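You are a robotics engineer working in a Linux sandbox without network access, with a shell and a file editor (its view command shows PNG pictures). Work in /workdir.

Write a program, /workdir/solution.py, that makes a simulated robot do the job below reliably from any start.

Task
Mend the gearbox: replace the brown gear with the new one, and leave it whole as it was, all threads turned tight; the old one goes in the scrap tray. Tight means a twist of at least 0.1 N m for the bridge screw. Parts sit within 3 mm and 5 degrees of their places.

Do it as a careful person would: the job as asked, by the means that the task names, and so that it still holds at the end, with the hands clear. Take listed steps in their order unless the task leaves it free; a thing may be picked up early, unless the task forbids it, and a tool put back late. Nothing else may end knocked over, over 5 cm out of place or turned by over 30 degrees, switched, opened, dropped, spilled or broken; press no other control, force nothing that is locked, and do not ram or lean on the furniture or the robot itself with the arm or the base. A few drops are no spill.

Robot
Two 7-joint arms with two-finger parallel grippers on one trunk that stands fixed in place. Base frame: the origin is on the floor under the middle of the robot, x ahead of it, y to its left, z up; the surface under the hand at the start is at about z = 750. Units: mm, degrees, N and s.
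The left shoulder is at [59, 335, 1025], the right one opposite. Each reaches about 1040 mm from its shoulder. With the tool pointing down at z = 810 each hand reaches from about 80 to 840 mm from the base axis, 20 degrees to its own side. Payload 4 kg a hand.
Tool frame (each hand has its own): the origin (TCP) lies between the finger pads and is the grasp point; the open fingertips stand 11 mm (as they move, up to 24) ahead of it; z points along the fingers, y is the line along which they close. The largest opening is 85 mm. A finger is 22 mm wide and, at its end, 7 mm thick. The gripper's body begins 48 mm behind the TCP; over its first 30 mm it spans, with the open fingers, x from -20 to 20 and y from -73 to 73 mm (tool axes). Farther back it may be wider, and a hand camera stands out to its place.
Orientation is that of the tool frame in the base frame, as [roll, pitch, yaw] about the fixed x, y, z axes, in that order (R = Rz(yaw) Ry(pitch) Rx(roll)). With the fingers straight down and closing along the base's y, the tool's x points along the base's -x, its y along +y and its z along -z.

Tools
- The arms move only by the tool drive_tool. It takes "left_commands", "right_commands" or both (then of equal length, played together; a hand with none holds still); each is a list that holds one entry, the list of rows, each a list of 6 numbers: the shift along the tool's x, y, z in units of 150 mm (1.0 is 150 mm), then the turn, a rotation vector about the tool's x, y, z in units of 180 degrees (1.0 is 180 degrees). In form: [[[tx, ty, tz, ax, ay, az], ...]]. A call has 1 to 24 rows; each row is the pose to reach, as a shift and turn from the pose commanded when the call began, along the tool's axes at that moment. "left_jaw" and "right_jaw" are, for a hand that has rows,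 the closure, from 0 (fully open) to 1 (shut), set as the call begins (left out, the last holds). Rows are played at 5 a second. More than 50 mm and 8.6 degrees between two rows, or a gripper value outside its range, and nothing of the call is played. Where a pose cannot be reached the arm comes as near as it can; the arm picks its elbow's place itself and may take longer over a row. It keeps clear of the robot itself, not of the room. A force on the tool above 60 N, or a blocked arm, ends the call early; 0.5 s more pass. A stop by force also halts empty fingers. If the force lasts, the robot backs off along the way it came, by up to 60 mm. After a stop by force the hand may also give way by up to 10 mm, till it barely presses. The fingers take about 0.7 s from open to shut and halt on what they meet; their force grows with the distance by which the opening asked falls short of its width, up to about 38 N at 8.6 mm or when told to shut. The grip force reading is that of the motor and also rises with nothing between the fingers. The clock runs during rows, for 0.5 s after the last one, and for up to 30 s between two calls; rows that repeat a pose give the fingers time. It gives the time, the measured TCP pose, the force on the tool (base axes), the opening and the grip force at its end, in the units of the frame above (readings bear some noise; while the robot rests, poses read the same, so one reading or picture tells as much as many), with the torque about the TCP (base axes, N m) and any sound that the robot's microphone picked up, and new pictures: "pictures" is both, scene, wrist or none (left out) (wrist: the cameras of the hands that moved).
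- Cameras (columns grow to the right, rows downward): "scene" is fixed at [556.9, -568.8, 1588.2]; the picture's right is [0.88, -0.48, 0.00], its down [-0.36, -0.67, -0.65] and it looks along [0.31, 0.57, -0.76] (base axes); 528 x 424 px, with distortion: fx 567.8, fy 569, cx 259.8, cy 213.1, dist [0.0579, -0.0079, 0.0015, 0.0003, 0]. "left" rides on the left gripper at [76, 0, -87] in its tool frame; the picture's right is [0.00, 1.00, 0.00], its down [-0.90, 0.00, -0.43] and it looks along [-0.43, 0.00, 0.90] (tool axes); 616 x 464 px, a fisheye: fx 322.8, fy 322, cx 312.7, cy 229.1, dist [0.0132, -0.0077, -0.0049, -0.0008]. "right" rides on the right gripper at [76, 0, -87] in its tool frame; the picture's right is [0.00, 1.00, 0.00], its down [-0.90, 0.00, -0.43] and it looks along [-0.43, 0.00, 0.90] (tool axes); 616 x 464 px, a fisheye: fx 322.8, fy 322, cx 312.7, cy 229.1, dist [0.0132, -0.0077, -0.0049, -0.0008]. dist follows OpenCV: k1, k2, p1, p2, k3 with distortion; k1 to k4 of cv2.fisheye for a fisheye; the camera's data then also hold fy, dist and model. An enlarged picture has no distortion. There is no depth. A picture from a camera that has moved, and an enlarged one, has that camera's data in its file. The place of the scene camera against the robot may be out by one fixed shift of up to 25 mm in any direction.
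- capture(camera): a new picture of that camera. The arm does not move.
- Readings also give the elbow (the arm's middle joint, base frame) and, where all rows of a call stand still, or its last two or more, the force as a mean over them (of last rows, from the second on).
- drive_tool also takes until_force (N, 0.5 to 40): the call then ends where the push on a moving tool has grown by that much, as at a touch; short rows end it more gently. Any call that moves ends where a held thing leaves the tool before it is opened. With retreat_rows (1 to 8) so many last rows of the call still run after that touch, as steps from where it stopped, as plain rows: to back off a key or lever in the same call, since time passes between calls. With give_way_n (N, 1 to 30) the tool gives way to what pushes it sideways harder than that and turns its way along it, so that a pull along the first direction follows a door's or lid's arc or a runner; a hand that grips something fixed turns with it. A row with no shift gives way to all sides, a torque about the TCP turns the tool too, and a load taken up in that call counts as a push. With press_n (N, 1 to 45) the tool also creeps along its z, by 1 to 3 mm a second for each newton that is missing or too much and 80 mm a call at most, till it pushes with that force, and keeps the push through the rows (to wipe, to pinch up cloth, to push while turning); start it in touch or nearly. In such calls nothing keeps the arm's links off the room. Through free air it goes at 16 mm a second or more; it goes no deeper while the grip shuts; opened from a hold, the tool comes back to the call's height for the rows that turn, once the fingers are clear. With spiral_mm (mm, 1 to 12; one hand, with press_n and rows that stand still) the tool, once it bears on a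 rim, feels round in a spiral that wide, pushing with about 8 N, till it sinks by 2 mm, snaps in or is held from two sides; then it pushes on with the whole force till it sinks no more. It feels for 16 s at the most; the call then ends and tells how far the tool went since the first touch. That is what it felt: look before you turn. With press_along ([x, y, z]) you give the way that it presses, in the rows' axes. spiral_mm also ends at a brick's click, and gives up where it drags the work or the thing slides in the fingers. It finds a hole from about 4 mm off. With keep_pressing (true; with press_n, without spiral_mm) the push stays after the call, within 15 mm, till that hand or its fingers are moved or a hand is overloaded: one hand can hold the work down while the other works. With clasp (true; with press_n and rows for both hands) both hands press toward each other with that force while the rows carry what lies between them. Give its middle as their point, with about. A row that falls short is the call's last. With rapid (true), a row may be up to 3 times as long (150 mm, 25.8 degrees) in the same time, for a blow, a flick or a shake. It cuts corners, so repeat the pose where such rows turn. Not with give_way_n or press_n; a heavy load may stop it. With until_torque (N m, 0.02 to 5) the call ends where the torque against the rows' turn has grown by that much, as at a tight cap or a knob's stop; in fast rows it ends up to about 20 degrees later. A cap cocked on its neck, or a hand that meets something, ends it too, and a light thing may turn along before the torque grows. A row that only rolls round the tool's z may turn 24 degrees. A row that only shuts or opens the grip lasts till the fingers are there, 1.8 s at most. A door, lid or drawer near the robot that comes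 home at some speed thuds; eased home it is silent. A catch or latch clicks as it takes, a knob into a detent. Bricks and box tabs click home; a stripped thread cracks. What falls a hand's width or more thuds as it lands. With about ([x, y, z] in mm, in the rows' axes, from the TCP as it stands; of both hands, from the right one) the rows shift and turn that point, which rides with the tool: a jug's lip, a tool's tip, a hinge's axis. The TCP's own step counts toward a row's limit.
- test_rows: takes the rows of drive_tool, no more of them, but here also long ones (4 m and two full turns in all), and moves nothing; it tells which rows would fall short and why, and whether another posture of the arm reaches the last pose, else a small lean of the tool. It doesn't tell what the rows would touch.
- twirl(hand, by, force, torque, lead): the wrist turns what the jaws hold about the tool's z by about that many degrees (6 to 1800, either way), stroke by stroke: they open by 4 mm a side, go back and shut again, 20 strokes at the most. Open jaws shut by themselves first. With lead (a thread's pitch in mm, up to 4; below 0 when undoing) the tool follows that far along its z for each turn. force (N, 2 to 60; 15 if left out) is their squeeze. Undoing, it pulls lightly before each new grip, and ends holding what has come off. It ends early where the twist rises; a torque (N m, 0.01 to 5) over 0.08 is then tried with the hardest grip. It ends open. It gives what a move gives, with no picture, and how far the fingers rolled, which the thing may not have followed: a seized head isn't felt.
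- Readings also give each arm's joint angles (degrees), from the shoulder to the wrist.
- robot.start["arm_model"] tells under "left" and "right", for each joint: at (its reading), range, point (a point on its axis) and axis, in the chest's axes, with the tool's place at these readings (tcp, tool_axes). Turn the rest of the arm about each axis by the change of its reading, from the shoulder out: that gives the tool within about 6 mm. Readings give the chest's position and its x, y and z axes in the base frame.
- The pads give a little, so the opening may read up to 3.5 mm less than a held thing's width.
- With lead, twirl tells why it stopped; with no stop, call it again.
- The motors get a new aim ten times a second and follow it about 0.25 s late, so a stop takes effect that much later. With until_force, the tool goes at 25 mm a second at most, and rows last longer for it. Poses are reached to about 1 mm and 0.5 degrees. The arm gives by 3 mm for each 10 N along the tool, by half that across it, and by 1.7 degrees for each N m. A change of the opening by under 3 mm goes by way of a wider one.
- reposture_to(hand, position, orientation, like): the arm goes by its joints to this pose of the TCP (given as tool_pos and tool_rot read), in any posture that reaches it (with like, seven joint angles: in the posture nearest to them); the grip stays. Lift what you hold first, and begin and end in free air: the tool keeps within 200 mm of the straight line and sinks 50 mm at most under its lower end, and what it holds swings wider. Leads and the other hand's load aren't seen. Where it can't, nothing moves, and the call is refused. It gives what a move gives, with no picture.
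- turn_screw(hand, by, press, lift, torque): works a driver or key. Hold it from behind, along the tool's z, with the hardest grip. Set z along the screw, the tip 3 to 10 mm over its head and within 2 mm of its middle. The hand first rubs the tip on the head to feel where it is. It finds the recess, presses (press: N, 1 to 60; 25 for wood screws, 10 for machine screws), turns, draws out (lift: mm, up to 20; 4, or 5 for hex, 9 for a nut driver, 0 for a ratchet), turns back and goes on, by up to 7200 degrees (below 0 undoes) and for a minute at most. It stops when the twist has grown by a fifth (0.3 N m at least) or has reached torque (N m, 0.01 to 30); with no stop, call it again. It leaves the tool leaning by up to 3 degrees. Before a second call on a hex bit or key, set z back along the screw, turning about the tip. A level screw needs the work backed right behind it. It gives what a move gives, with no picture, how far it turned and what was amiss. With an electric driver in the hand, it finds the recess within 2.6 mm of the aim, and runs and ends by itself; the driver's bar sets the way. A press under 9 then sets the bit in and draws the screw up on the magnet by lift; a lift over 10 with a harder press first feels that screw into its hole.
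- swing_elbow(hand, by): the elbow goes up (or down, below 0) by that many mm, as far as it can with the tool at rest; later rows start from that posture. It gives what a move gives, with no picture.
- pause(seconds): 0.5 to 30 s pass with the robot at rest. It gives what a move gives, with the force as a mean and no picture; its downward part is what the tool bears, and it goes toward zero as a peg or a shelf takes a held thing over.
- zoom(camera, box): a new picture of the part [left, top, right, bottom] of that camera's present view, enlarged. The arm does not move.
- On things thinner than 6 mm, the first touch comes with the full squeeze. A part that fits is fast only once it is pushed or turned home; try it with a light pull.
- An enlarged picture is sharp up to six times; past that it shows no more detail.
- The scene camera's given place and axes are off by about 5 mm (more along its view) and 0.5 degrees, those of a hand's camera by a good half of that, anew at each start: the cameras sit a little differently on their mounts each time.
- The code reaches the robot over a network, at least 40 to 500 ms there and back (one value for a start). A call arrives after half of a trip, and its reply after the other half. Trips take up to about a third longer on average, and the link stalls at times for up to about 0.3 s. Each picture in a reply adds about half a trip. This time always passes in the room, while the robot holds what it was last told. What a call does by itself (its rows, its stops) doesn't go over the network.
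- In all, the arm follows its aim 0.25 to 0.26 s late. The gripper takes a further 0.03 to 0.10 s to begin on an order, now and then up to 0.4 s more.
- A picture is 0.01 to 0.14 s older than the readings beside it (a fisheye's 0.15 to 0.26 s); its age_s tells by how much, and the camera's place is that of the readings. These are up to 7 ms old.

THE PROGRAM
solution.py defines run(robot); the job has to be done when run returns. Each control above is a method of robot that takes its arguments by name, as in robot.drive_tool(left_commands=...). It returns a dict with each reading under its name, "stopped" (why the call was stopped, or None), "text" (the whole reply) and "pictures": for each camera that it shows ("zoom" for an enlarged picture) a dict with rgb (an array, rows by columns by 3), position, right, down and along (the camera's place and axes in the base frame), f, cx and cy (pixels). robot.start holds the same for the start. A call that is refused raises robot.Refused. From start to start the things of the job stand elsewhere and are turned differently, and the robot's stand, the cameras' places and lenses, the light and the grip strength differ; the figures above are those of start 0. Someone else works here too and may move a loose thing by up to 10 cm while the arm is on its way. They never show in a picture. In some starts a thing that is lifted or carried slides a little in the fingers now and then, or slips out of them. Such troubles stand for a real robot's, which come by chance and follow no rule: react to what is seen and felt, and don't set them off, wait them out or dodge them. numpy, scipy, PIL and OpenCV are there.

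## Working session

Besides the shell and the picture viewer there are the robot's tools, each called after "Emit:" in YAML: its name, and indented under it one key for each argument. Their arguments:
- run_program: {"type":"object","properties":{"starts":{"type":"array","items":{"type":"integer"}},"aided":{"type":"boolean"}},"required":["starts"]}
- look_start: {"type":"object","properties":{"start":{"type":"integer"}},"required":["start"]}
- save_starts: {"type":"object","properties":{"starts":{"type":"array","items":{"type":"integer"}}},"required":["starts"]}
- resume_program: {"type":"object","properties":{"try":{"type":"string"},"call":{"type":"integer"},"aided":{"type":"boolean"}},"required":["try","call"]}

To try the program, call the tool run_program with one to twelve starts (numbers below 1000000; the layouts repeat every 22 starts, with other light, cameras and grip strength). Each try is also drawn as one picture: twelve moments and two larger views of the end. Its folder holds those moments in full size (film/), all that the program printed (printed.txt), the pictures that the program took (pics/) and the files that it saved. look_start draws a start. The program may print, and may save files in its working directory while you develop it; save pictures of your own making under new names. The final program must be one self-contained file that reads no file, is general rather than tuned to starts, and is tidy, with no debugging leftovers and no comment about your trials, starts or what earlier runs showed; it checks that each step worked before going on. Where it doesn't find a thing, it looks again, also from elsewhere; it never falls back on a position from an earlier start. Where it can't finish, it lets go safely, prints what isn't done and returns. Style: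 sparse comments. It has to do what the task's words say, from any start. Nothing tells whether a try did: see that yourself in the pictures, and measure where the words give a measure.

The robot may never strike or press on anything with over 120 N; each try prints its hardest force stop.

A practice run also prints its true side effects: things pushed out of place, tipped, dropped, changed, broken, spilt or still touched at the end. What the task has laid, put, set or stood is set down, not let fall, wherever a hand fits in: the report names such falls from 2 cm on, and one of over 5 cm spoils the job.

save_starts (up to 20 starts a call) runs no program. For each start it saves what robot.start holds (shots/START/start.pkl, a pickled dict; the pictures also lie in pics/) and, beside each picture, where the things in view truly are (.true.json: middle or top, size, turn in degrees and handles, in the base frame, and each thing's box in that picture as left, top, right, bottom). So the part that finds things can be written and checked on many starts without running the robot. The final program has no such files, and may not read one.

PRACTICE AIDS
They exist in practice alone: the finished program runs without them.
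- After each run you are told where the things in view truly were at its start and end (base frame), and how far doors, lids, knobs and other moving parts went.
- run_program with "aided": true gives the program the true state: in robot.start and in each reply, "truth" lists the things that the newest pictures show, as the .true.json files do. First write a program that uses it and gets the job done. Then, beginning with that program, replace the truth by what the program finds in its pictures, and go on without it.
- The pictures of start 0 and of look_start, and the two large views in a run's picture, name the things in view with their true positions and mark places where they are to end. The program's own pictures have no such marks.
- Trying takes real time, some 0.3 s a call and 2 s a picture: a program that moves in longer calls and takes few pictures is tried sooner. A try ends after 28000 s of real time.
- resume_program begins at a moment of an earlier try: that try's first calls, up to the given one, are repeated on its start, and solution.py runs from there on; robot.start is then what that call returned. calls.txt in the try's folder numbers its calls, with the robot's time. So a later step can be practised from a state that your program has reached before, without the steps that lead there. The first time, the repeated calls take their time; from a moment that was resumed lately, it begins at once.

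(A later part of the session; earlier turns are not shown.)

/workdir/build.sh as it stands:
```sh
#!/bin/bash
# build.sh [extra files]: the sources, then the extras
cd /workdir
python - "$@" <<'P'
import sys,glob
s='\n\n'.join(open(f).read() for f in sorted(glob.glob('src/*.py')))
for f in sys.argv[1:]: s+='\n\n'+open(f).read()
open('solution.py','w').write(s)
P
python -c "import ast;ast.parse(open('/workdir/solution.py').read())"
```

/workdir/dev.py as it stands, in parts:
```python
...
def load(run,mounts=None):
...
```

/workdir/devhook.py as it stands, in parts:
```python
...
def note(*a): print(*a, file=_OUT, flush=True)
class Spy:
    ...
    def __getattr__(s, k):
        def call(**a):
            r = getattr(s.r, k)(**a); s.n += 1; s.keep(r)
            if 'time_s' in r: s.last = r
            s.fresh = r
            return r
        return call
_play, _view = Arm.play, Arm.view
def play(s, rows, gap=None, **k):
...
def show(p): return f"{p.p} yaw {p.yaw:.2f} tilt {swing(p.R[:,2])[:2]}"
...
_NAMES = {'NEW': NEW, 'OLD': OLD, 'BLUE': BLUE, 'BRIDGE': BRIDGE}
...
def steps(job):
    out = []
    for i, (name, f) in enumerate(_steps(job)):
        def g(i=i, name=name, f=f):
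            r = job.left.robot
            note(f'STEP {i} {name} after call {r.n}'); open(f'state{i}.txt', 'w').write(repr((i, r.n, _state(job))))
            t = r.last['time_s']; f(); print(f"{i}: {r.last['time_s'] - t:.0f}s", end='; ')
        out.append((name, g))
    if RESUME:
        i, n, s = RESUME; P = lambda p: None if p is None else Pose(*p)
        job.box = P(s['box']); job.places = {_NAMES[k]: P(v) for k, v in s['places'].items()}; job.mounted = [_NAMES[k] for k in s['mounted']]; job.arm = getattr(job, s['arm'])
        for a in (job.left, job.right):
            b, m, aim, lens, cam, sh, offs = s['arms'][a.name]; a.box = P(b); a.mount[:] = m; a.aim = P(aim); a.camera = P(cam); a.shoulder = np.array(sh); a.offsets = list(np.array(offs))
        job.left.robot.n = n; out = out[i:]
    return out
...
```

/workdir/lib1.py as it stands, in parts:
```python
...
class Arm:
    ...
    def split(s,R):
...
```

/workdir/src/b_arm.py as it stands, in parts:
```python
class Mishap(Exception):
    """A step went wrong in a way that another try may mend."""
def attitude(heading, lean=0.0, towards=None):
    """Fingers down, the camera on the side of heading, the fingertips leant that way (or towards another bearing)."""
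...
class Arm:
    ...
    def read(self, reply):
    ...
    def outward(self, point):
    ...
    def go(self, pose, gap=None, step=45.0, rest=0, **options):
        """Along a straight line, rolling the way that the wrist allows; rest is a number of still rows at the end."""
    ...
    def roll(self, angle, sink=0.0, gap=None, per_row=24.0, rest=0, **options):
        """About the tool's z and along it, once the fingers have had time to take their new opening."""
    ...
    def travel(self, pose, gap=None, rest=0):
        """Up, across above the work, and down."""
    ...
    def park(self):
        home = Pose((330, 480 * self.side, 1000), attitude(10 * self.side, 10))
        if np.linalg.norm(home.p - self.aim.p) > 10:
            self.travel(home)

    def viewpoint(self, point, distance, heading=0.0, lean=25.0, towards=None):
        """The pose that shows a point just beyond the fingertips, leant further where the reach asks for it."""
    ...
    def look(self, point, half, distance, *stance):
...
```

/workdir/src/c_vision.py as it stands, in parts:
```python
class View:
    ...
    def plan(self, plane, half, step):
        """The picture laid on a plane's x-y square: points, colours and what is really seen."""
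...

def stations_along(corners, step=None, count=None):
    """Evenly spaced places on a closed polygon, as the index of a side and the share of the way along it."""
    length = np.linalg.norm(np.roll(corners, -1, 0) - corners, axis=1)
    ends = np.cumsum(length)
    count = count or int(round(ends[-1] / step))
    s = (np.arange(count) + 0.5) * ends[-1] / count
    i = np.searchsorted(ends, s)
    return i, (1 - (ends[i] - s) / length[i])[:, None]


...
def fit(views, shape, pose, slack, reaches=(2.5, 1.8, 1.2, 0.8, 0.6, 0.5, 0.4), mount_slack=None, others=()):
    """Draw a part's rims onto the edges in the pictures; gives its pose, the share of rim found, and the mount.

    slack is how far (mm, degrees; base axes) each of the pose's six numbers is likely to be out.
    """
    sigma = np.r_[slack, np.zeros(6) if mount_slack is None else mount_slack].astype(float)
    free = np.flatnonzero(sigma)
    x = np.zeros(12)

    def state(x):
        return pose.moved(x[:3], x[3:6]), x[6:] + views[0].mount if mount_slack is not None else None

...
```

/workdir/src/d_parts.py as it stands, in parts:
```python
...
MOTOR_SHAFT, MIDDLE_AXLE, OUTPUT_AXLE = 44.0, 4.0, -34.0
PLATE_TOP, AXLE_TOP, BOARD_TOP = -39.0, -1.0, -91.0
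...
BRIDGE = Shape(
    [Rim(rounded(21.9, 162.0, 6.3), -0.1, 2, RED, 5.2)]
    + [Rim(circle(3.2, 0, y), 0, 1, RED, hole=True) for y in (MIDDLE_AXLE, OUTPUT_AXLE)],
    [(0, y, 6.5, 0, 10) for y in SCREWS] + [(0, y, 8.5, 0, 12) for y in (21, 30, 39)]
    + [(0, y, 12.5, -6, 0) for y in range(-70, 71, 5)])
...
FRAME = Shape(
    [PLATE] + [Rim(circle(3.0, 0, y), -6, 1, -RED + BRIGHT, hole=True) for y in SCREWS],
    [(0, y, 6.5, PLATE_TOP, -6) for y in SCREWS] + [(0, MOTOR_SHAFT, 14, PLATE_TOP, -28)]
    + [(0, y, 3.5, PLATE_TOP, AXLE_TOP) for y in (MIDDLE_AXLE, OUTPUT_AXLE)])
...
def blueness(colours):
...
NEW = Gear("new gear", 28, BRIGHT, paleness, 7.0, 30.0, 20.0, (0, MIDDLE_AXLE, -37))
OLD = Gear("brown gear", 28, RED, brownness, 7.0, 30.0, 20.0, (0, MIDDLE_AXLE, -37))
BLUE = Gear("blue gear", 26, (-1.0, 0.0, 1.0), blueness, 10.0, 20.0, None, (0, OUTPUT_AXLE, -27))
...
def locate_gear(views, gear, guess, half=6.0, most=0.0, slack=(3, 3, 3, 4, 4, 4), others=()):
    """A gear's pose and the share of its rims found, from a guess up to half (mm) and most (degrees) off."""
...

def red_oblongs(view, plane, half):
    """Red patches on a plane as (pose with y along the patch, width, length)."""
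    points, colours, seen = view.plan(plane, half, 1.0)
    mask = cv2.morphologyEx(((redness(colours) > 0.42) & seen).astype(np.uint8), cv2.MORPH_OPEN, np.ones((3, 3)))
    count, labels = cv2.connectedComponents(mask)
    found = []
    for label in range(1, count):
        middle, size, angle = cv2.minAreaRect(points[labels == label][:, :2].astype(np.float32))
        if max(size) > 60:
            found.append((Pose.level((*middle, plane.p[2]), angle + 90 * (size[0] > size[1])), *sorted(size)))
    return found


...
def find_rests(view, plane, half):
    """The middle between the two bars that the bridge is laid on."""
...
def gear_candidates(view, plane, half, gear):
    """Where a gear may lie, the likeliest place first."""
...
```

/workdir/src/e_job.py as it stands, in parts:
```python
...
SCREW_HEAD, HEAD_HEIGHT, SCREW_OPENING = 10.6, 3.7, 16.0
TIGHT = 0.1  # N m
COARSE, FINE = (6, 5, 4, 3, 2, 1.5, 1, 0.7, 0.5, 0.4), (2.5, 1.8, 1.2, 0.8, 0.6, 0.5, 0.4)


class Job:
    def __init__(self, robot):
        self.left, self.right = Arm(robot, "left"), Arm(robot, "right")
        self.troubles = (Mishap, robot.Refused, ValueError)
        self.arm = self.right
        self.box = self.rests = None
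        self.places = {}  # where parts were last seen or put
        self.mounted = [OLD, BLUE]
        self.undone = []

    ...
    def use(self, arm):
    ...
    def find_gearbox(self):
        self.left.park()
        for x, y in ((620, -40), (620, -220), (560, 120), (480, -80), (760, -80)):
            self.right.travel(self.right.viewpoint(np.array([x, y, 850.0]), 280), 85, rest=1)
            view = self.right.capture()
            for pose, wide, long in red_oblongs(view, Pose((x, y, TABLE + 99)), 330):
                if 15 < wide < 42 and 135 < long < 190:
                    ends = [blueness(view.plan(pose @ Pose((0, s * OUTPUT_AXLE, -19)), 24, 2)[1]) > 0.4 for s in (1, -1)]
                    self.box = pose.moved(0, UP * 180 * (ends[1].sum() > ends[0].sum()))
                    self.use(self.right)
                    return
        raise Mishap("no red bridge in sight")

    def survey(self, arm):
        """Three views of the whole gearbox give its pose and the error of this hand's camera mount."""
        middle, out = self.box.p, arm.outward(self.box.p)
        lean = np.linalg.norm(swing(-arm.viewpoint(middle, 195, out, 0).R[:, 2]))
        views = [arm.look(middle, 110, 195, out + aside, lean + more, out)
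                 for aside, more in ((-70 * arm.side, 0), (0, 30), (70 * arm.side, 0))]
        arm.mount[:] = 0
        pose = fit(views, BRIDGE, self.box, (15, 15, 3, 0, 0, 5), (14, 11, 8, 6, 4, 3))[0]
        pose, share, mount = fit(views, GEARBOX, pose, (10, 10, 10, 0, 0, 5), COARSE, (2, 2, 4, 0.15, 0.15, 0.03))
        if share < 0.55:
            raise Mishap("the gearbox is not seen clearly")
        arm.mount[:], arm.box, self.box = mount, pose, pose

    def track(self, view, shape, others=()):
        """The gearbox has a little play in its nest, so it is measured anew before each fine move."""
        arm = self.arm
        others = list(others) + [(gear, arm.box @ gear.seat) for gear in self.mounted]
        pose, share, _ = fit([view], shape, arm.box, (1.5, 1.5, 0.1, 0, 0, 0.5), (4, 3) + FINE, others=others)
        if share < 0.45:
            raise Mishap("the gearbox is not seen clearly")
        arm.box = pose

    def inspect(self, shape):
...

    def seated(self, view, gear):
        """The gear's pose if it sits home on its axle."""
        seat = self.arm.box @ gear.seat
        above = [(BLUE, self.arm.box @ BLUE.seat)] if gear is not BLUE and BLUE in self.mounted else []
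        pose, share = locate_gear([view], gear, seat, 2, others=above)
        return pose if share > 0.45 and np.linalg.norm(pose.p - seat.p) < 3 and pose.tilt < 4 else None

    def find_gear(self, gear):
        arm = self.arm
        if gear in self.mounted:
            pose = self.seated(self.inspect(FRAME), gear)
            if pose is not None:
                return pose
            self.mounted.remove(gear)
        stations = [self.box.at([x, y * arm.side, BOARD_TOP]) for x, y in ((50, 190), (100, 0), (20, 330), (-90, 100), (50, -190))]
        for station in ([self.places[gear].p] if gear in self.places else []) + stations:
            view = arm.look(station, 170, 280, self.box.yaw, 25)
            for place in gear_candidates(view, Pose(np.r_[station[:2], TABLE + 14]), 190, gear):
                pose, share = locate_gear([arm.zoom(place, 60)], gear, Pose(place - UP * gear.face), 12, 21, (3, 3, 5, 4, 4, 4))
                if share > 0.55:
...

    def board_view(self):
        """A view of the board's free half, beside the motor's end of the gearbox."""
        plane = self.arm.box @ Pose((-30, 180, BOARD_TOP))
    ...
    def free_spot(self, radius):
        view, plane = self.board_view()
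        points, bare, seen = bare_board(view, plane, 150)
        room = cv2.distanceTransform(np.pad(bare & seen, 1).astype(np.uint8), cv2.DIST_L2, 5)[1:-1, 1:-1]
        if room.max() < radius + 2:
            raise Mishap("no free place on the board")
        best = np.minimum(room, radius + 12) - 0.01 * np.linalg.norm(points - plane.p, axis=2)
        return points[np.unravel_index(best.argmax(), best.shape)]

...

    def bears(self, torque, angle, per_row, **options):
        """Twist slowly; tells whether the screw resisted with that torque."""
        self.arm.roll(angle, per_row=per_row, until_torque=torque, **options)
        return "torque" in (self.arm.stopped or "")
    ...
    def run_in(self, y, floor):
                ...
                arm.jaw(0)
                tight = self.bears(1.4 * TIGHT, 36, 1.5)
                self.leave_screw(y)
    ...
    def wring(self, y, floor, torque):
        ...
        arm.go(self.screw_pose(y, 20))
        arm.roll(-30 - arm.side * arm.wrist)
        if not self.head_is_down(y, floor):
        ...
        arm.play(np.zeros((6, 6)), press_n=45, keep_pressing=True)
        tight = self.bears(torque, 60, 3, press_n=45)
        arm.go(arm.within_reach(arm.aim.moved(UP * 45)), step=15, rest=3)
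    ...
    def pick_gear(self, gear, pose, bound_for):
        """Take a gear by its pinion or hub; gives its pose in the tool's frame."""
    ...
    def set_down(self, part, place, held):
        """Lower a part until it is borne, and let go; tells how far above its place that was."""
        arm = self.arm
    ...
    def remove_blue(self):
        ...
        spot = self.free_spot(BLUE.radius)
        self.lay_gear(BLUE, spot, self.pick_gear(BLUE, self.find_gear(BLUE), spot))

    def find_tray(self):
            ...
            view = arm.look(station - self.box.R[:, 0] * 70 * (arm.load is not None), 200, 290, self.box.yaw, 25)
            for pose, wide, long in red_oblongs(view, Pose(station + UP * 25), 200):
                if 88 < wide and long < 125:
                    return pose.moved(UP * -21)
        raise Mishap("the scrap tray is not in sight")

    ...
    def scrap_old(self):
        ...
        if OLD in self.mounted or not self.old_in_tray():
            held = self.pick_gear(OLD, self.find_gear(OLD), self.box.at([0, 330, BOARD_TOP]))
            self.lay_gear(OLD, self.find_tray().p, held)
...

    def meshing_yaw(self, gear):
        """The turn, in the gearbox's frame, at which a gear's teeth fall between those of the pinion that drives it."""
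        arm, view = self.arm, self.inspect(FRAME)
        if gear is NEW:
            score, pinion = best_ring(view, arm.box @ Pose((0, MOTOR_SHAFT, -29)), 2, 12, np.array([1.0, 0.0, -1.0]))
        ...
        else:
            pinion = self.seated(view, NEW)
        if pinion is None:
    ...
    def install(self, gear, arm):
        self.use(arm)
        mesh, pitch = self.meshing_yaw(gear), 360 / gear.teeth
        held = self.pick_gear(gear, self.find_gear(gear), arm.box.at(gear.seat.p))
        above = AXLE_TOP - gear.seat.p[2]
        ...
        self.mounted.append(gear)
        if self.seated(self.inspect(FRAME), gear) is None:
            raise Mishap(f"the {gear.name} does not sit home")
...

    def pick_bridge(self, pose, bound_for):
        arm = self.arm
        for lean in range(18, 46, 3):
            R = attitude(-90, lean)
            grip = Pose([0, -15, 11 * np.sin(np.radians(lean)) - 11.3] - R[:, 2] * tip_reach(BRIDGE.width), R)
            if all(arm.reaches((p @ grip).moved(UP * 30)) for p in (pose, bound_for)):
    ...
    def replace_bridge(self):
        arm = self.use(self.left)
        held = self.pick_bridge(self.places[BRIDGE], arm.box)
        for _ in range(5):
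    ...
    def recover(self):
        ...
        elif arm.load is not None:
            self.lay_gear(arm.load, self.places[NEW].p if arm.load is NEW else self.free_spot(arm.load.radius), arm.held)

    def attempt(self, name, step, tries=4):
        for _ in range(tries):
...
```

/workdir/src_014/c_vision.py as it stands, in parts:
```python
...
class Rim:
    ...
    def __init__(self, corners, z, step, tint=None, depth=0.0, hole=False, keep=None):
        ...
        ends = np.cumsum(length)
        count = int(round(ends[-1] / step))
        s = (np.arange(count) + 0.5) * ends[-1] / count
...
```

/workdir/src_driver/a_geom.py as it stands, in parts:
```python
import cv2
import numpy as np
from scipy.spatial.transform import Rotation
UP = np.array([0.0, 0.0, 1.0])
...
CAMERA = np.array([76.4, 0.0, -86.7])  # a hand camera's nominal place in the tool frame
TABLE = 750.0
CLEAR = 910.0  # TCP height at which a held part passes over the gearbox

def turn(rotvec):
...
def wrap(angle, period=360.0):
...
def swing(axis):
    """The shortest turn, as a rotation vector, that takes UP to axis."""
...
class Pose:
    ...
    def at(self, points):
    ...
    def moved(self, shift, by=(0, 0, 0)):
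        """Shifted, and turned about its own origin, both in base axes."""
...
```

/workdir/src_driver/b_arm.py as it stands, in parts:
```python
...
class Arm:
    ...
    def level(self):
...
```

View /workdir/runs/027_start100/film.png

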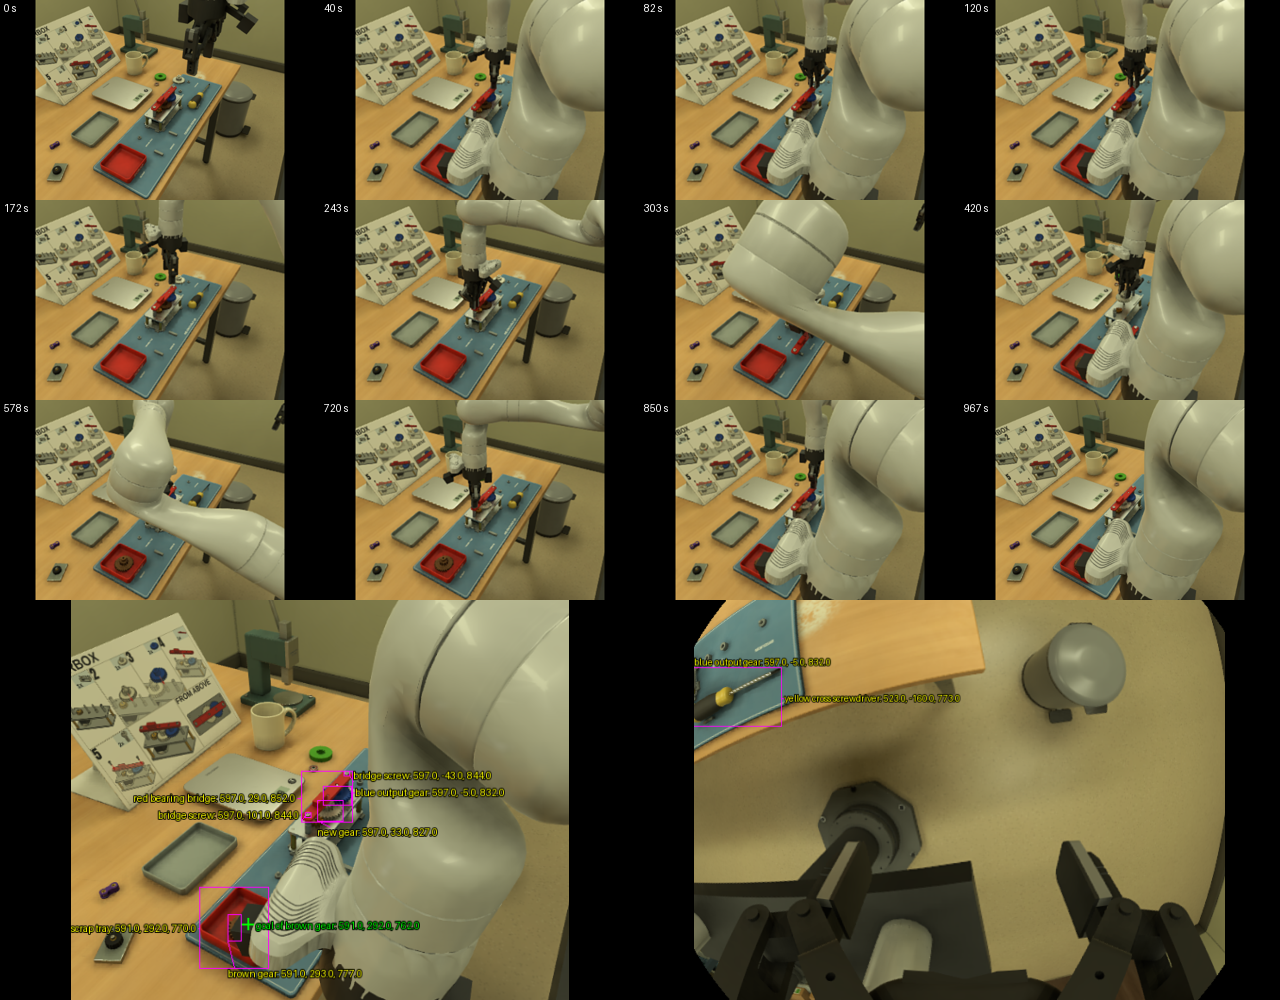

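```bash
cd /workdir && cp -r src src_027 && python - <<'P'
import re
def sub(f,a,b):
    s=open(f).read(); assert s.count(a)==1,(f,a,s.count(a)); open(f,'w').write(s.replace(a,b))
sub('src/a_geom.py','import cv2\n','from contextlib import suppress\n\nimport cv2\n')
sub('src/a_geom.py','TABLE = 750.0\n','POSTURE = [-13, 18, 0, 95, 0, 60, 0]  # joint angles well away from their ends\nTABLE = 750.0\n')
sub('src/b_arm.py','''        home = Pose((330, 480 * self.side, 1000), attitude(10 * self.side, 10))
        if np.linalg.norm(home.p - self.aim.p) > 10:
            self.travel(home)
''','''        """Beside the work, and out of a posture that leaves a joint little room."""
        home = Pose((480, 440 * self.side, 1020), attitude(12 * self.side, 10))
        if np.linalg.norm(home.p - self.aim.p) > 10:
            self.travel(home)
        if self.joints[1] < 0 or abs(self.joints - POSTURE).max() > 75:
            with suppress(self.robot.Refused):
                self.read(self.robot.reposture_to(
                    hand=self.name, position=home.p.tolist(), like=POSTURE,
                    orientation=Rotation.from_matrix(home.R).as_euler("xyz", degrees=True).tolist()))
                self.aim, self.doubt = self.tool, 0.5
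''')
sub('src/c_vision.py','''def stations_along(corners, step=None, count=None):''','''def stations_along(corners, step):''')
sub('src/c_vision.py','''    count = count or int(round(ends[-1] / step))''','''    count = int(round(ends[-1] / step))''')
sub('src/d_parts.py','''def red_oblongs(view, plane, half):
    """Red patches on a plane as (pose with y along the patch, width, length)."""''','''def red_oblongs(view, plane, half, widths, lengths):
    """The poses, with y along them, of red patches on a plane whose size lies within these bounds."""''')
sub('src/d_parts.py','''        if max(size) > 60:
            found.append((Pose.level((*middle, plane.p[2]), angle + 90 * (size[0] > size[1])), *sorted(size)))
    return found
''','''        if widths[0] < min(size) < widths[1] and lengths[0] < max(size) < lengths[1]:
            found.append(Pose.level((*middle, plane.p[2]), angle + 90 * (size[0] > size[1])))
    return found
''')
J='src/e_job.py'
sub(J,'TIGHT = 0.1  # N m\n','TIGHT = 0.1  # N m\nBRIDGE_PATCH, TRAY_PATCH = ((15, 42), (135, 190)), ((88, 125), (88, 125))\n')
sub(J,'''        self.left.park()
        for x, y in''','''        self.left.park()
        self.right.park()
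        for x, y in''')
sub(J,'''            for pose, wide, long in red_oblongs(view, Pose((x, y, TABLE + 99)), 330):
                if 15 < wide < 42 and 135 < long < 190:
                    ends = [blueness(view.plan(pose @ Pose((0, s * OUTPUT_AXLE, -19)), 24, 2)[1]) > 0.4 for s in (1, -1)]
                    self.box = pose.moved(0, UP * 180 * (ends[1].sum() > ends[0].sum()))
                    self.use(self.right)
                    return
''','''            for pose in red_oblongs(view, Pose((x, y, TABLE + 99)), 330, *BRIDGE_PATCH):
                ends = [blueness(view.plan(pose @ Pose((0, s * OUTPUT_AXLE, -19)), 24, 2)[1]) > 0.4 for s in (1, -1)]
                self.box = pose.moved(0, UP * 180 * (ends[1].sum() > ends[0].sum()))
                self.use(self.right)
                return
''')
sub(J,'''            for pose, wide, long in red_oblongs(view, Pose(station + UP * 25), 200):
                if 88 < wide and long < 125:
                    return pose.moved(UP * -21)
''','''            for pose in red_oblongs(view, Pose(station + UP * 25), 200, *TRAY_PATCH):
                return pose.moved(UP * -21)
''')
sub(J,'''    def seated(self, view, gear):
        """The gear's pose if it sits home on its axle."""
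        seat = self.arm.box @ gear.seat
        above = [(BLUE, self.arm.box @ BLUE.seat)] if gear is not BLUE and BLUE in self.mounted else []
        pose, share = locate_gear([view], gear, seat, 2, others=above)
        return pose if share > 0.45 and np.linalg.norm(pose.p - seat.p) < 3 and pose.tilt < 4 else None

    def find_gear(self, gear):
        arm = self.arm
        if gear in self.mounted:
            pose = self.seated(self.inspect(FRAME), gear)
            if pose is not None:
                return pose
            self.mounted.remove(gear)
        stations = [self.box.at([x, y * arm.side, BOARD_TOP]) for x, y in ((50, 190), (100, 0), (20, 330), (-90, 100), (50, -190))]
        for station in ([self.places[gear].p] if gear in self.places else []) + stations:
            view = arm.look(station, 170, 280, self.box.yaw, 25)
            for place in gear_candidates(view, Pose(np.r_[station[:2], TABLE + 14]), 190, gear):
''','''    def on_axle(self, view, gear, rises=(0,)):
        """The gear's pose if it is on its axle, at about one of these heights above its seat."""
        above = [(BLUE, self.arm.box @ BLUE.seat)] if gear is not BLUE and BLUE in self.mounted else []
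        for rise in rises:
            guess = (self.arm.box @ gear.seat).moved(UP * rise)
            pose, share = locate_gear([view], gear, guess, 2, others=above)
            if share > 0.45 and np.linalg.norm(pose.p - guess.p) < 3 and pose.tilt < 4:
                return pose
        return None

    def find_gear(self, gear, view):
        """A gear's pose: on its axle in this view of the gearbox, or else wherever it lies."""
        arm, pose = self.arm, self.on_axle(view, gear, (0, 4, 8, 12))
        self.mounted = [g for g in self.mounted if g is not gear]
        if pose is not None:
            self.mounted.append(gear)
            return pose
        stations = [self.box.at([x, y * arm.side, z]) for x, y, z in (
            (50, 190, BOARD_TOP), (100, 0, BOARD_TOP), (20, 330, BOARD_TOP), (-90, 100, BOARD_TOP),
            (0, 0, PLATE_TOP + 10), (-90, -60, BOARD_TOP), (50, -190, BOARD_TOP))]
        for station in ([self.places[gear].p] if gear in self.places else []) + stations:
            view = arm.look(station, 170, 280, self.box.yaw, 25)
            for place in gear_candidates(view, Pose(station + UP * 6), 190, gear):
''')
sub(J,'''    def board_view(self):''','''    def find_bridge(self):
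        """The bridge's pose, on the gearbox or on the board."""
        arm = self.arm
        for station in ((0, 0, 0), (-60, 120, BOARD_TOP + 8), (60, 120, BOARD_TOP + 8), (-60, -80, BOARD_TOP + 8)):
            plane = arm.box @ Pose(station)
            for pose in red_oblongs(arm.look(plane.p, 170, 280, self.box.yaw, 25), plane, 190, *BRIDGE_PATCH):
                pose = Pose.level(pose.p, self.box.yaw + wrap(pose.yaw - self.box.yaw, 180))
                views = [arm.look(pose.p, 100, 210, self.box.yaw + aside, 25) for aside in (60, -60)]
                pose, share, _ = fit(views, BRIDGE, pose, (8, 8, 8, 5, 5, 5), (11, 8) + COARSE)
                if share > 0.5:
                    return pose
        raise Mishap("the bridge is not in sight")

    def board_view(self):''')
sub(J,'self.bears(1.4 * TIGHT, 36, 1.5)','self.bears(1.4 * TIGHT, 60)')
sub(J,'''    def bears(self, torque, angle, per_row, **options):
        """Twist slowly; tells whether the screw resisted with that torque."""
        self.arm.roll(angle, per_row=per_row, until_torque=torque, **options)''','''    def bears(self, torque, angle, **options):
        """Twist steadily; tells whether the screw resisted with that torque."""
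        self.arm.roll(angle, per_row=6, until_torque=torque, **options)''')
sub(J,'arm.roll(-30 - arm.side * arm.wrist)','arm.roll(-40 - arm.side * arm.wrist)')
sub(J,'self.bears(torque, 60, 3, press_n=45)','self.bears(torque, 84, press_n=45)')
sub(J,'self.pick_gear(BLUE, self.find_gear(BLUE), spot)','self.pick_gear(BLUE, self.find_gear(BLUE, self.inspect(FRAME)), spot)')
sub(J,'''self.pick_gear(OLD, self.find_gear(OLD), self.box''','''self.pick_gear(OLD, self.find_gear(OLD, self.inspect(FRAME)), self.box''')
sub(J,'''    def meshing_yaw(self, gear):''','''    def meshing_yaw(self, gear, view):''')
sub(J,'''        arm, view = self.arm, self.inspect(FRAME)
        if gear is NEW:''','''        arm = self.arm
        if gear is NEW:''')
sub(J,'pinion = self.seated(view, NEW)','pinion = self.on_axle(view, NEW)')
sub(J,'''        mesh, pitch = self.meshing_yaw(gear), 360 / gear.teeth
        held = self.pick_gear(gear, self.find_gear(gear), arm.box.at(gear.seat.p))''','''        view = self.inspect(FRAME)
        if self.on_axle(view, gear) is not None:
            self.mounted = [g for g in self.mounted if g is not gear] + [gear]
            return
        mesh, pitch = self.meshing_yaw(gear, view), 360 / gear.teeth
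        held = self.pick_gear(gear, self.find_gear(gear, view), arm.box.at(gear.seat.p))''')
sub(J,'if self.seated(self.inspect(FRAME), gear) is None:','if self.on_axle(self.inspect(FRAME), gear) is None:')
sub(J,'''    def pick_bridge(self, pose, bound_for):
        arm = self.arm
        for lean in range(18, 46, 3):
            R = attitude(-90, lean)
            grip = Pose([0, -15, 11 * np.sin(np.radians(lean)) - 11.3] - R''','''    def pick_bridge(self, bound_for):
        """Take the bridge by its sides; gives its pose in the tool's frame."""
        arm, pose = self.arm, self.places.pop(BRIDGE, None) or self.find_bridge()
        depth = np.clip(pose.p[2] - arm.box.p[2] - BOARD_TOP - 1, 4.5, 11.3)
        for lean in range(18, 46, 3):
            R = attitude(-90, lean)
            grip = Pose([0, -15, 11 * np.sin(np.radians(lean)) - depth] - R''')
sub(J,'''        view, plane = self.board_view()
        rests = find_rests(view, plane.moved(UP * 8), 150)
        if rests is None:
            raise Mishap("the bridge's rests are not in sight")
        self.rests = Pose(rests + UP * 6, arm.box.R)
        self.set_down(BRIDGE, self.rests, self.pick_bridge(arm.box, self.rests))
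''','''        if self.rests is None:
            view, plane = self.board_view()
            rests = find_rests(view, plane.moved(UP * 8), 150)
            if rests is None:
                raise Mishap("the bridge's rests are not in sight")
            self.rests, self.places[BRIDGE] = Pose(rests + UP * 6, arm.box.R), arm.box
        self.set_down(BRIDGE, self.rests, self.pick_bridge(self.rests))
''')
sub(J,'self.pick_bridge(self.places[BRIDGE], arm.box)','self.pick_bridge(arm.box)')
sub(J,'''if arm.load is NEW else self.free_spot(arm.load.radius), arm.held)
''','''if arm.load is NEW else self.free_spot(arm.load.radius), arm.held)
        arm.park()
''')
P
grep -n "seated\|station + UP \* 6\|return self.places\[part\]" src/e_job.py
```

```text
104:            for place in gear_candidates(view, Pose(station + UP * 6), 190, gear):
310:        return self.places[part].p[2] - place.p[2]
317:        """Lower a part from above its axle to the tool's seated pose; tells whether it got there."""
```

```bash
cd /workdir && python - <<'P'
def sub(f,a,b):
    s=open(f).read(); assert s.count(a)==1,(f,a,s.count(a)); open(f,'w').write(s.replace(a,b))
J='src/e_job.py'
sub(J,'self.mounted = [OLD, BLUE]','self.mounted = {OLD, BLUE}')
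sub(J,'''        self.mounted = [g for g in self.mounted if g is not gear]
        if pose is not None:
            self.mounted.append(gear)
            return pose
''','''        if pose is not None:
            self.mounted.add(gear)
            return pose
        self.mounted.discard(gear)
''')
sub(J,'''            self.mounted = [g for g in self.mounted if g is not gear] + [gear]
            return
''','''            return self.mounted.add(gear)
''')
sub(J,'self.mounted.append(gear)','self.mounted.add(gear)')
sub(J,'''        """Lower a part until it is borne, and let go; tells how far above its place that was."""''','''        """Lower a part until it is borne, and let go."""''')
sub(J,'''        return self.places[part].p[2] - place.p[2]
''','')
sub('devhook.py',"job.mounted = [_NAMES[k] for k in s['mounted']]","job.mounted = {_NAMES[k] for k in s['mounted']}")
sub('devhook.py',"""            s.fresh = r
""","""            s.fresh = r
            if k == 'reposture_to': note(f' #{s.n} reposture', a['hand'], r[a['hand'] + '_tool_pos'], r[a['hand'] + '_joint angles'], [l[:200] for l in r['text'].split('\\n') if not l.startswith(_STD)])
""")
P
cat > x9.py <<'P'
def _exp(job):
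    r = job.left.robot
    note('q0', r.start['left_joint angles'], r.start['right_joint angles'], r.start['right_tool_pos'])
    job.find_gearbox(); job.use(job.left)
    note('bridge', show(job.find_bridge()), 'box', show(job.left.box))
    job.use(job.right)
Job.steps = lambda job: [('exp', lambda: _exp(job))]
P
./build.sh devhook.py x9.py
```

```text
(no output)
```

Emit:
run_program:
  starts: [101,9]

```text
start 101: the program ran to its end; ended at 63 s after 27 calls; force stops 0; side effects: none; picture: runs/031_start101/film.png
truly, at the start (base frame, mm): new gear middle [749.0, -319.0, 769.0], turned -136.0 degrees; blue output gear middle [646.0, -156.0, 832.0], turned 3.0 degrees; red bearing bridge middle [646.0, -122.0, 852.0], turned -90.0 degrees; bridge screw middle [646.0, -50.0, 844.0], turned -90.0 degrees; bridge screw middle [646.0, -194.0, 844.0], turned -90.0 degrees; brown gear middle [646.0, -118.0, 827.0], turned 84.0 degrees; drive scrap top [640.0, 142.0, 762.0], turned -90.0 degrees; yellow cross screwdriver middle [572.0, -310.0, 773.0], turned -90.0 degrees; scrap tray middle [640.0, 142.0, 770.0], turned -90.0 degrees; gearbox frame middle [646.0, -122.0, 803.0], turned -90.0 degrees; repair board middle [620.0, -120.0, 759.0], turned -90.0 degrees
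truly, at the end (base frame, mm): new gear middle [749.0, -319.0, 769.0], turned -136.0 degrees; blue output gear middle [646.0, -156.0, 832.0], turned 3.0 degrees; red bearing bridge middle [646.0, -122.0, 852.0], turned -90.0 degrees; bridge screw middle [646.0, -50.0, 844.0], turned -90.0 degrees; bridge screw middle [646.0, -194.0, 844.0], turned -90.0 degrees; brown gear middle [646.0, -118.0, 827.0], turned 84.0 degrees; drive scrap top [640.0, 142.0, 762.0], turned -90.0 degrees; yellow cross screwdriver middle [572.0, -310.0, 773.0], turned -90.0 degrees; tight bore of the green idler wheel middle [800.0, -360.0, 758.0], slid to 0.0 (shut 0.0, open 5.0); green idler wheel middle [800.0, -360.0, 756.0], turned -90.0 degrees; scrap tray middle [640.0, 142.0, 770.0], turned -90.0 degrees; ball bearing middle [785.0, -300.0, 753.0], turned -90.0 degrees; short printed finger link middle [825.0, 405.0, 754.0], turned -114.0 degrees; gearbox frame middle [646.0, -122.0, 803.0], turned -90.0 degrees; repair board middle [620.0, -120.0, 759.0], turned -90.0 degrees; thumb nut middle [800.0, 260.0, 764.0], turned -63.0 degrees
truly, parts that move: tight bore of the green idler wheel slides from 0 (shut) to 5 (open) mm: 0 at the start, 0 to 0 on the way, 0 at the end; parts scale tare button slides from 0 (shut) to 2 (open) mm: -0 at the start, -0 to -0 on the way, -0 at the end
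The gearbox is mended.

start 9: the program ran to its end; ended at 56 s after 25 calls; force stops 0; side effects: none; picture: runs/031_start9/film.png
truly, at the start (base frame, mm): new gear middle [791.0, -95.0, 770.0], turned 6.0 degrees; blue output gear middle [696.0, 44.0, 832.0], turned 3.0 degrees; red bearing bridge middle [696.0, 78.0, 852.0], turned -90.0 degrees; bridge screw middle [696.0, 150.0, 844.0], turned -90.0 degrees; bridge screw middle [696.0, 6.0, 844.0], turned -90.0 degrees; brown gear middle [696.0, 82.0, 827.0], turned 84.0 degrees; drive scrap top [690.0, 342.0, 762.0], turned -90.0 degrees; scrap tray middle [690.0, 342.0, 770.0], turned -90.0 degrees; yellow cross screwdriver middle [622.0, -110.0, 773.0], turned -90.0 degrees; gearbox frame middle [696.0, 78.0, 803.0], turned -90.0 degrees; repair board middle [670.0, 80.0, 759.0], turned -90.0 degrees; thumb nut middle [850.0, 460.0, 764.0], turned -63.0 degrees; clamp plate middle [850.0, 460.0, 762.0], turned -63.0 degrees
truly, at the end (base frame, mm): new gear middle [791.0, -95.0, 770.0], turned 6.0 degrees; blue output gear middle [696.0, 44.0, 832.0], turned 3.0 degrees; red bearing bridge middle [696.0, 78.0, 852.0], turned -90.0 degrees; bridge screw middle [696.0, 150.0, 844.0], turned -90.0 degrees; bridge screw middle [696.0, 6.0, 844.0], turned -90.0 degrees; brown gear middle [696.0, 82.0, 827.0], turned 84.0 degrees; drive scrap top [690.0, 342.0, 762.0], turned -90.0 degrees; scrap tray middle [690.0, 342.0, 770.0], turned -90.0 degrees; yellow cross screwdriver middle [622.0, -110.0, 773.0], turned -90.0 degrees; thumb nut middle [850.0, 460.0, 764.0], turned -63.0 degrees
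truly, parts that move: parts scale tare button slides from 0 (shut) to 2 (open) mm: -0 at the start, -0 to -0 on the way, -0 at the end; tight bore of the green idler wheel slides from 0 (shut) to 5 (open) mm: 0 at the start, 0 to 0 on the way, 0 at the end
The gearbox is mended.
```

```bash
cd /workdir && for s in 101 9; do cut -c1-250 runs/031_start$s/log.txt | grep -v picture | sed 's/ e \[.*gap/ gap/'; done
```

```text
q0 [5.5, 18.3, -29.9, 82.0, 9.1, 82.0, 144.5] [121.6, -34.5, 82.0, 89.6, 34.3, 94.7, 141.9] [435.2, -326.0, 1095.2]
 #1 5.4 l n24 [ 476.1  418.2 1024.6] gap 85.4 0.0 q [-7 11  6 99 -2 61 17]  
 #2 6.4 l n2 [ 480.9  440.8 1018.1] gap 85.4 0.1 q [-8 12  9 99 -3 59  6]  
 #3 11.9 r n24 [ 475.8 -430.6 1025.9] gap 85.2 0.2 q [124 -15 131 100  13  62   6]  
 #4 12.9 r n2 [ 479.7 -439.3 1019.7] gap 85.2 0.1 q [124 -15 133 100  13  60  -7]  
 #5 reposture right [479.9, -440.1, 1019.9] [-16.7, 12.1, -1.8, 98.6, 0.0, 59.6, 3.0] []
 #6 22.9 r n11 [ 554.5  -39.5 1015.2] gap 85.2 0.1 q [ 30  25 -12  87  27  52 -54]  
 #8 27.3 r n15 [ 646.3 -137.4  948.7] gap 85.2 0.0 q [  4  51 -36  53  28  83  57]  
 #10 30.7 r n13 [ 588.9 -144.5  929.1] gap 85.2 0.1 q [  9  25 -14 108  21  19 -18]  
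 #12 34.1 r n13 [ 638.1 -111.7  947.9] gap 85.2 0.1 q [ 20  47  -1  53   1  80 -72]  
    fit BRIDGE [ 645.98 -123.59  852.  ] yaw -0.24 tilt [0. 0.] moved [ 0.1  -0.49  3.  ] 0.3  in tool [13.21 -1.34 96.87]
    fit GEARBOX [ 645.99 -122.06  848.29] yaw -0.09 tilt [0. 0.] moved [ 0.01  1.52 -3.71] 0.85 [-1.79 -0.66  3.98 -0.02  0.1   0.01] in tool [ 14.73  -1.38 100.58]
 #14 37.3 r n9 [ 479.4 -438.  1020. ] gap 85.2 0.1 q [-19  12  -5  99   0  59   2]  
 #15 41.5 l n18 [635.1 -99.5 947.1] gap 85.4 0.0 q [ 32  59 -20  32  18  82  66]  
 #17 45.0 l n13 [595.2 -80.9 917. ] gap 85.4 0.1 q [36 36 -3 93  5 15 -4]  
 #19 48.4 l n13 [ 621.2 -119.1  943.5] gap 85.4 0.1 q [ 42  58  15  32 -13  82 -67]  
    fit BRIDGE [ 646.04 -122.32  850.55] yaw 0.24 tilt [0. 0.] moved [ 0.05 -0.26  2.26] 0.6  in tool [12.78 -2.65 98.73]
    fit GEARBOX [ 646.14 -122.54  848.61] yaw 0.11 tilt [0. 0.] moved [ 0.1  -0.22 -1.94] 0.83 [ 0.78 -1.26  4.81 -0.16 -0.14  0.  ] in tool [ 12.85  -2.52 100.68]
 #21 51.0 l n7 [ 581.2 -122.9 1016.7] gap 85.4 0.0 q [ 57  43  18  54   6  66 -47]  
 #23 54.2 l n11 [ 597.5 -155.4  944.9] gap 85.4 0.1 q [  59   64   32   26   -2   86 -109]  
 #25 59.0 l n20 [619.1 -74.1 947.7] gap 85.4 0.1 q [ 23  42 -14  69  -2  47  29]  
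    fit BRIDGE [ 645.67 -122.24  850.88] yaw 0.22 tilt [ 0.21 -3.09] moved [-0.47  0.3   2.27] 0.69  in tool [ 10.31  -0.03 110.17]
bridge [ 645.67 -122.24  850.88] yaw 0.22 tilt [ 0.21 -3.09] box [ 646.14 -122.54  848.61] yaw 0.11 tilt [0. 0.]
 #27 63.2 l n12 [ 480.2  441.  1018.5] gap 85.4 0.1 q [-7 12 10 99 -4 59  7]  
q0 [29.3, 26.1, 51.6, 86.7, -20.7, 77.1, -156.0] [20.5, 22.1, -17.7, 74.8, 6.6, 84.1, 142.3] [451.7, -84.0, 1074.4]
 #1 5.3 l n23 [ 481.2  439.4 1019.7] gap 85.4 0.0 q [ 1 12 19 99 -5 60  8]  
 #2 10.7 r n24 [ 477.9 -413.8 1024.1] gap 85.3 0.1 q [ 3 11 18 99 -5 61 19]  
 #3 11.7 r n2 [ 480.3 -440.7 1018. ] gap 85.3 0.0 q [  2  12  21 100  -7  59   9]  
 #4 14.5 r n11 [ 557.1  -40.3 1021.1] gap 85.3 0.1 q [ 46  24  12  86  12  51 -42]  
 #6 19.0 r n16 [681.5  59.4 943.5] gap 85.3 0.0 q [ 29  63 -16  22  15  86  68]  
 #8 22.4 r n13 [631.5  41.9 917.1] gap 85.3 0.1 q [33 36  0 94  0 10  0]  
 #10 25.8 r n13 [668.4  79.9 945.8] gap 85.3 0.0 q [ 37  62  19  24 -17  86 -67]  
    fit BRIDGE [695.71  81.69 841.58] yaw 0.03 tilt [0. 0.] moved [ 3.35  1.62 -7.42] 0.3  in tool [ 12.46   3.52 104.32]
    fit GEARBOX [696.    77.94 848.91] yaw -0.03 tilt [0. 0.] moved [ 0.29 -3.74  7.33] 0.83 [ 1.88 -0.3  -3.99  0.03  0.38  0.01] in tool [ 9.16  4.08 96.79]
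 #12 30.6 r n13 [ 485.4 -438.1 1016.5] gap 85.3 0.0 q [ 3 13 22 99 -7 59  9]  
 #13 34.4 l n16 [697.9  92.6 948. ] gap 85.4 0.1 q [19 61 -6 24  5 95 70]  
 #15 37.8 l n13 [638.8 102.  926.5] gap 85.4 0.1 q [26 31  6 96 -9 23  8]  
 #17 41.1 l n13 [685.7  67.8 947.4] gap 85.4 0.1 q [ 28  60  25  27 -22  95 -65]  
    fit BRIDGE [693.72  78.9  852.4 ] yaw 0.29 tilt [0. 0.] moved [-2.28  0.96  3.49] 0.43  in tool [14.06  4.14 95.59]
    fit GEARBOX [696.56  77.95 848.3 ] yaw 0.33 tilt [0. 0.] moved [ 2.84 -0.95 -4.1 ] 0.81 [ 2.3  -3.5   5.53  0.08 -0.08 -0.01] in tool [14.94  1.28 99.69]
 #19 44.3 l n10 [ 632.8   77.4 1016.5] gap 85.4 0.1 q [ 45  31  25  78  -2  51 -24]  
 #21 47.3 l n11 [667.6  29.5 945.5] gap 85.4 0.1 q [ 46  63  40  30 -10  92 -86]  
 #23 52.0 l n20 [666.7 128.6 946.5] gap 85.4 0.0 q [  4  39  -9  76 -17  50  59]  
    fit BRIDGE [695.96  78.03 849.  ] yaw 0.25 tilt [ 0.1  -0.26] moved [-0.1  -0.42  0.69] 0.59  in tool [ 10.25   0.68 111.24]
bridge [695.96  78.03 849.  ] yaw 0.25 tilt [ 0.1  -0.26] box [696.56  77.95 848.3 ] yaw 0.33 tilt [0. 0.]
 #25 56.0 l n11 [ 482.5  441.9 1022.4] gap 85.4 0.0 q [ 0 12 19 98 -6 60  9]  
```

```bash
cd /workdir && python - <<'P'
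def sub(f,a,b):
    s=open(f).read(); assert s.count(a)==1,(f,a,s.count(a)); open(f,'w').write(s.replace(a,b))
J='src/e_job.py'
sub(J,'''        middle, out = self.box.p, arm.outward(self.box.p)
        lean = np.linalg.norm(swing(-arm.viewpoint(middle, 195, out, 0).R[:, 2]))
        views = [arm.look(middle, 110, 195, out + aside, lean + more, out)
                 for aside, more in ((-70 * arm.side, 0), (0, 30), (70 * arm.side, 0))]
''','''        views = arm.look_round(self.box.p, 195)
''')
sub(J,'''                views = [arm.look(pose.p, 100, 210, self.box.yaw + aside, 25) for aside in (60, -60)]
                pose, share, _ = fit(views, BRIDGE, pose, (8, 8, 8, 5, 5, 5), (11, 8) + COARSE)
''','''                pose, share, _ = fit(arm.look_round(pose.p, 230), BRIDGE, pose, (8, 8, 8, 5, 0.2, 5), (11, 8) + COARSE)
''')
open('src/b_arm.py','a').write('''
    def look_round(self, point, distance):
        out = self.outward(point)
        lean = np.linalg.norm(swing(-self.viewpoint(point, distance, out, 0).R[:, 2]))
        return [self.look(point, 110, distance, out + aside, lean + more, out)
                for aside, more in ((-70 * self.side, 0), (0, 30), (70 * self.side, 0))]
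''')
sub('src/c_vision.py','''slack is how far (mm, degrees; base axes) each''','''slack is how far (mm, degrees; the part's own axes) each''')
sub('src/c_vision.py','''return pose.moved(x[:3], x[3:6]), x[6:]''','''return pose @ Pose(x[:3], turn(x[3:6])), x[6:]''')
P
./build.sh devhook.py; tail -12 src/b_arm.py
```

```text
        box = [int(v) for v in np.r_[u - size, u + size]]
        return self.view(self.robot.zoom(camera=self.name, box=box)["pictures"]["zoom"])

    def look(self, point, half, distance, *stance):
        self.travel(self.viewpoint(point, distance, *stance), 85 if self.load is None else None, rest=2)
        return self.zoom(point, half)

    def look_round(self, point, distance):
        out = self.outward(point)
        lean = np.linalg.norm(swing(-self.viewpoint(point, distance, out, 0).R[:, 2]))
        return [self.look(point, 110, distance, out + aside, lean + more, out)
                for aside, more in ((-70 * self.side, 0), (0, 30), (70 * self.side, 0))]
```

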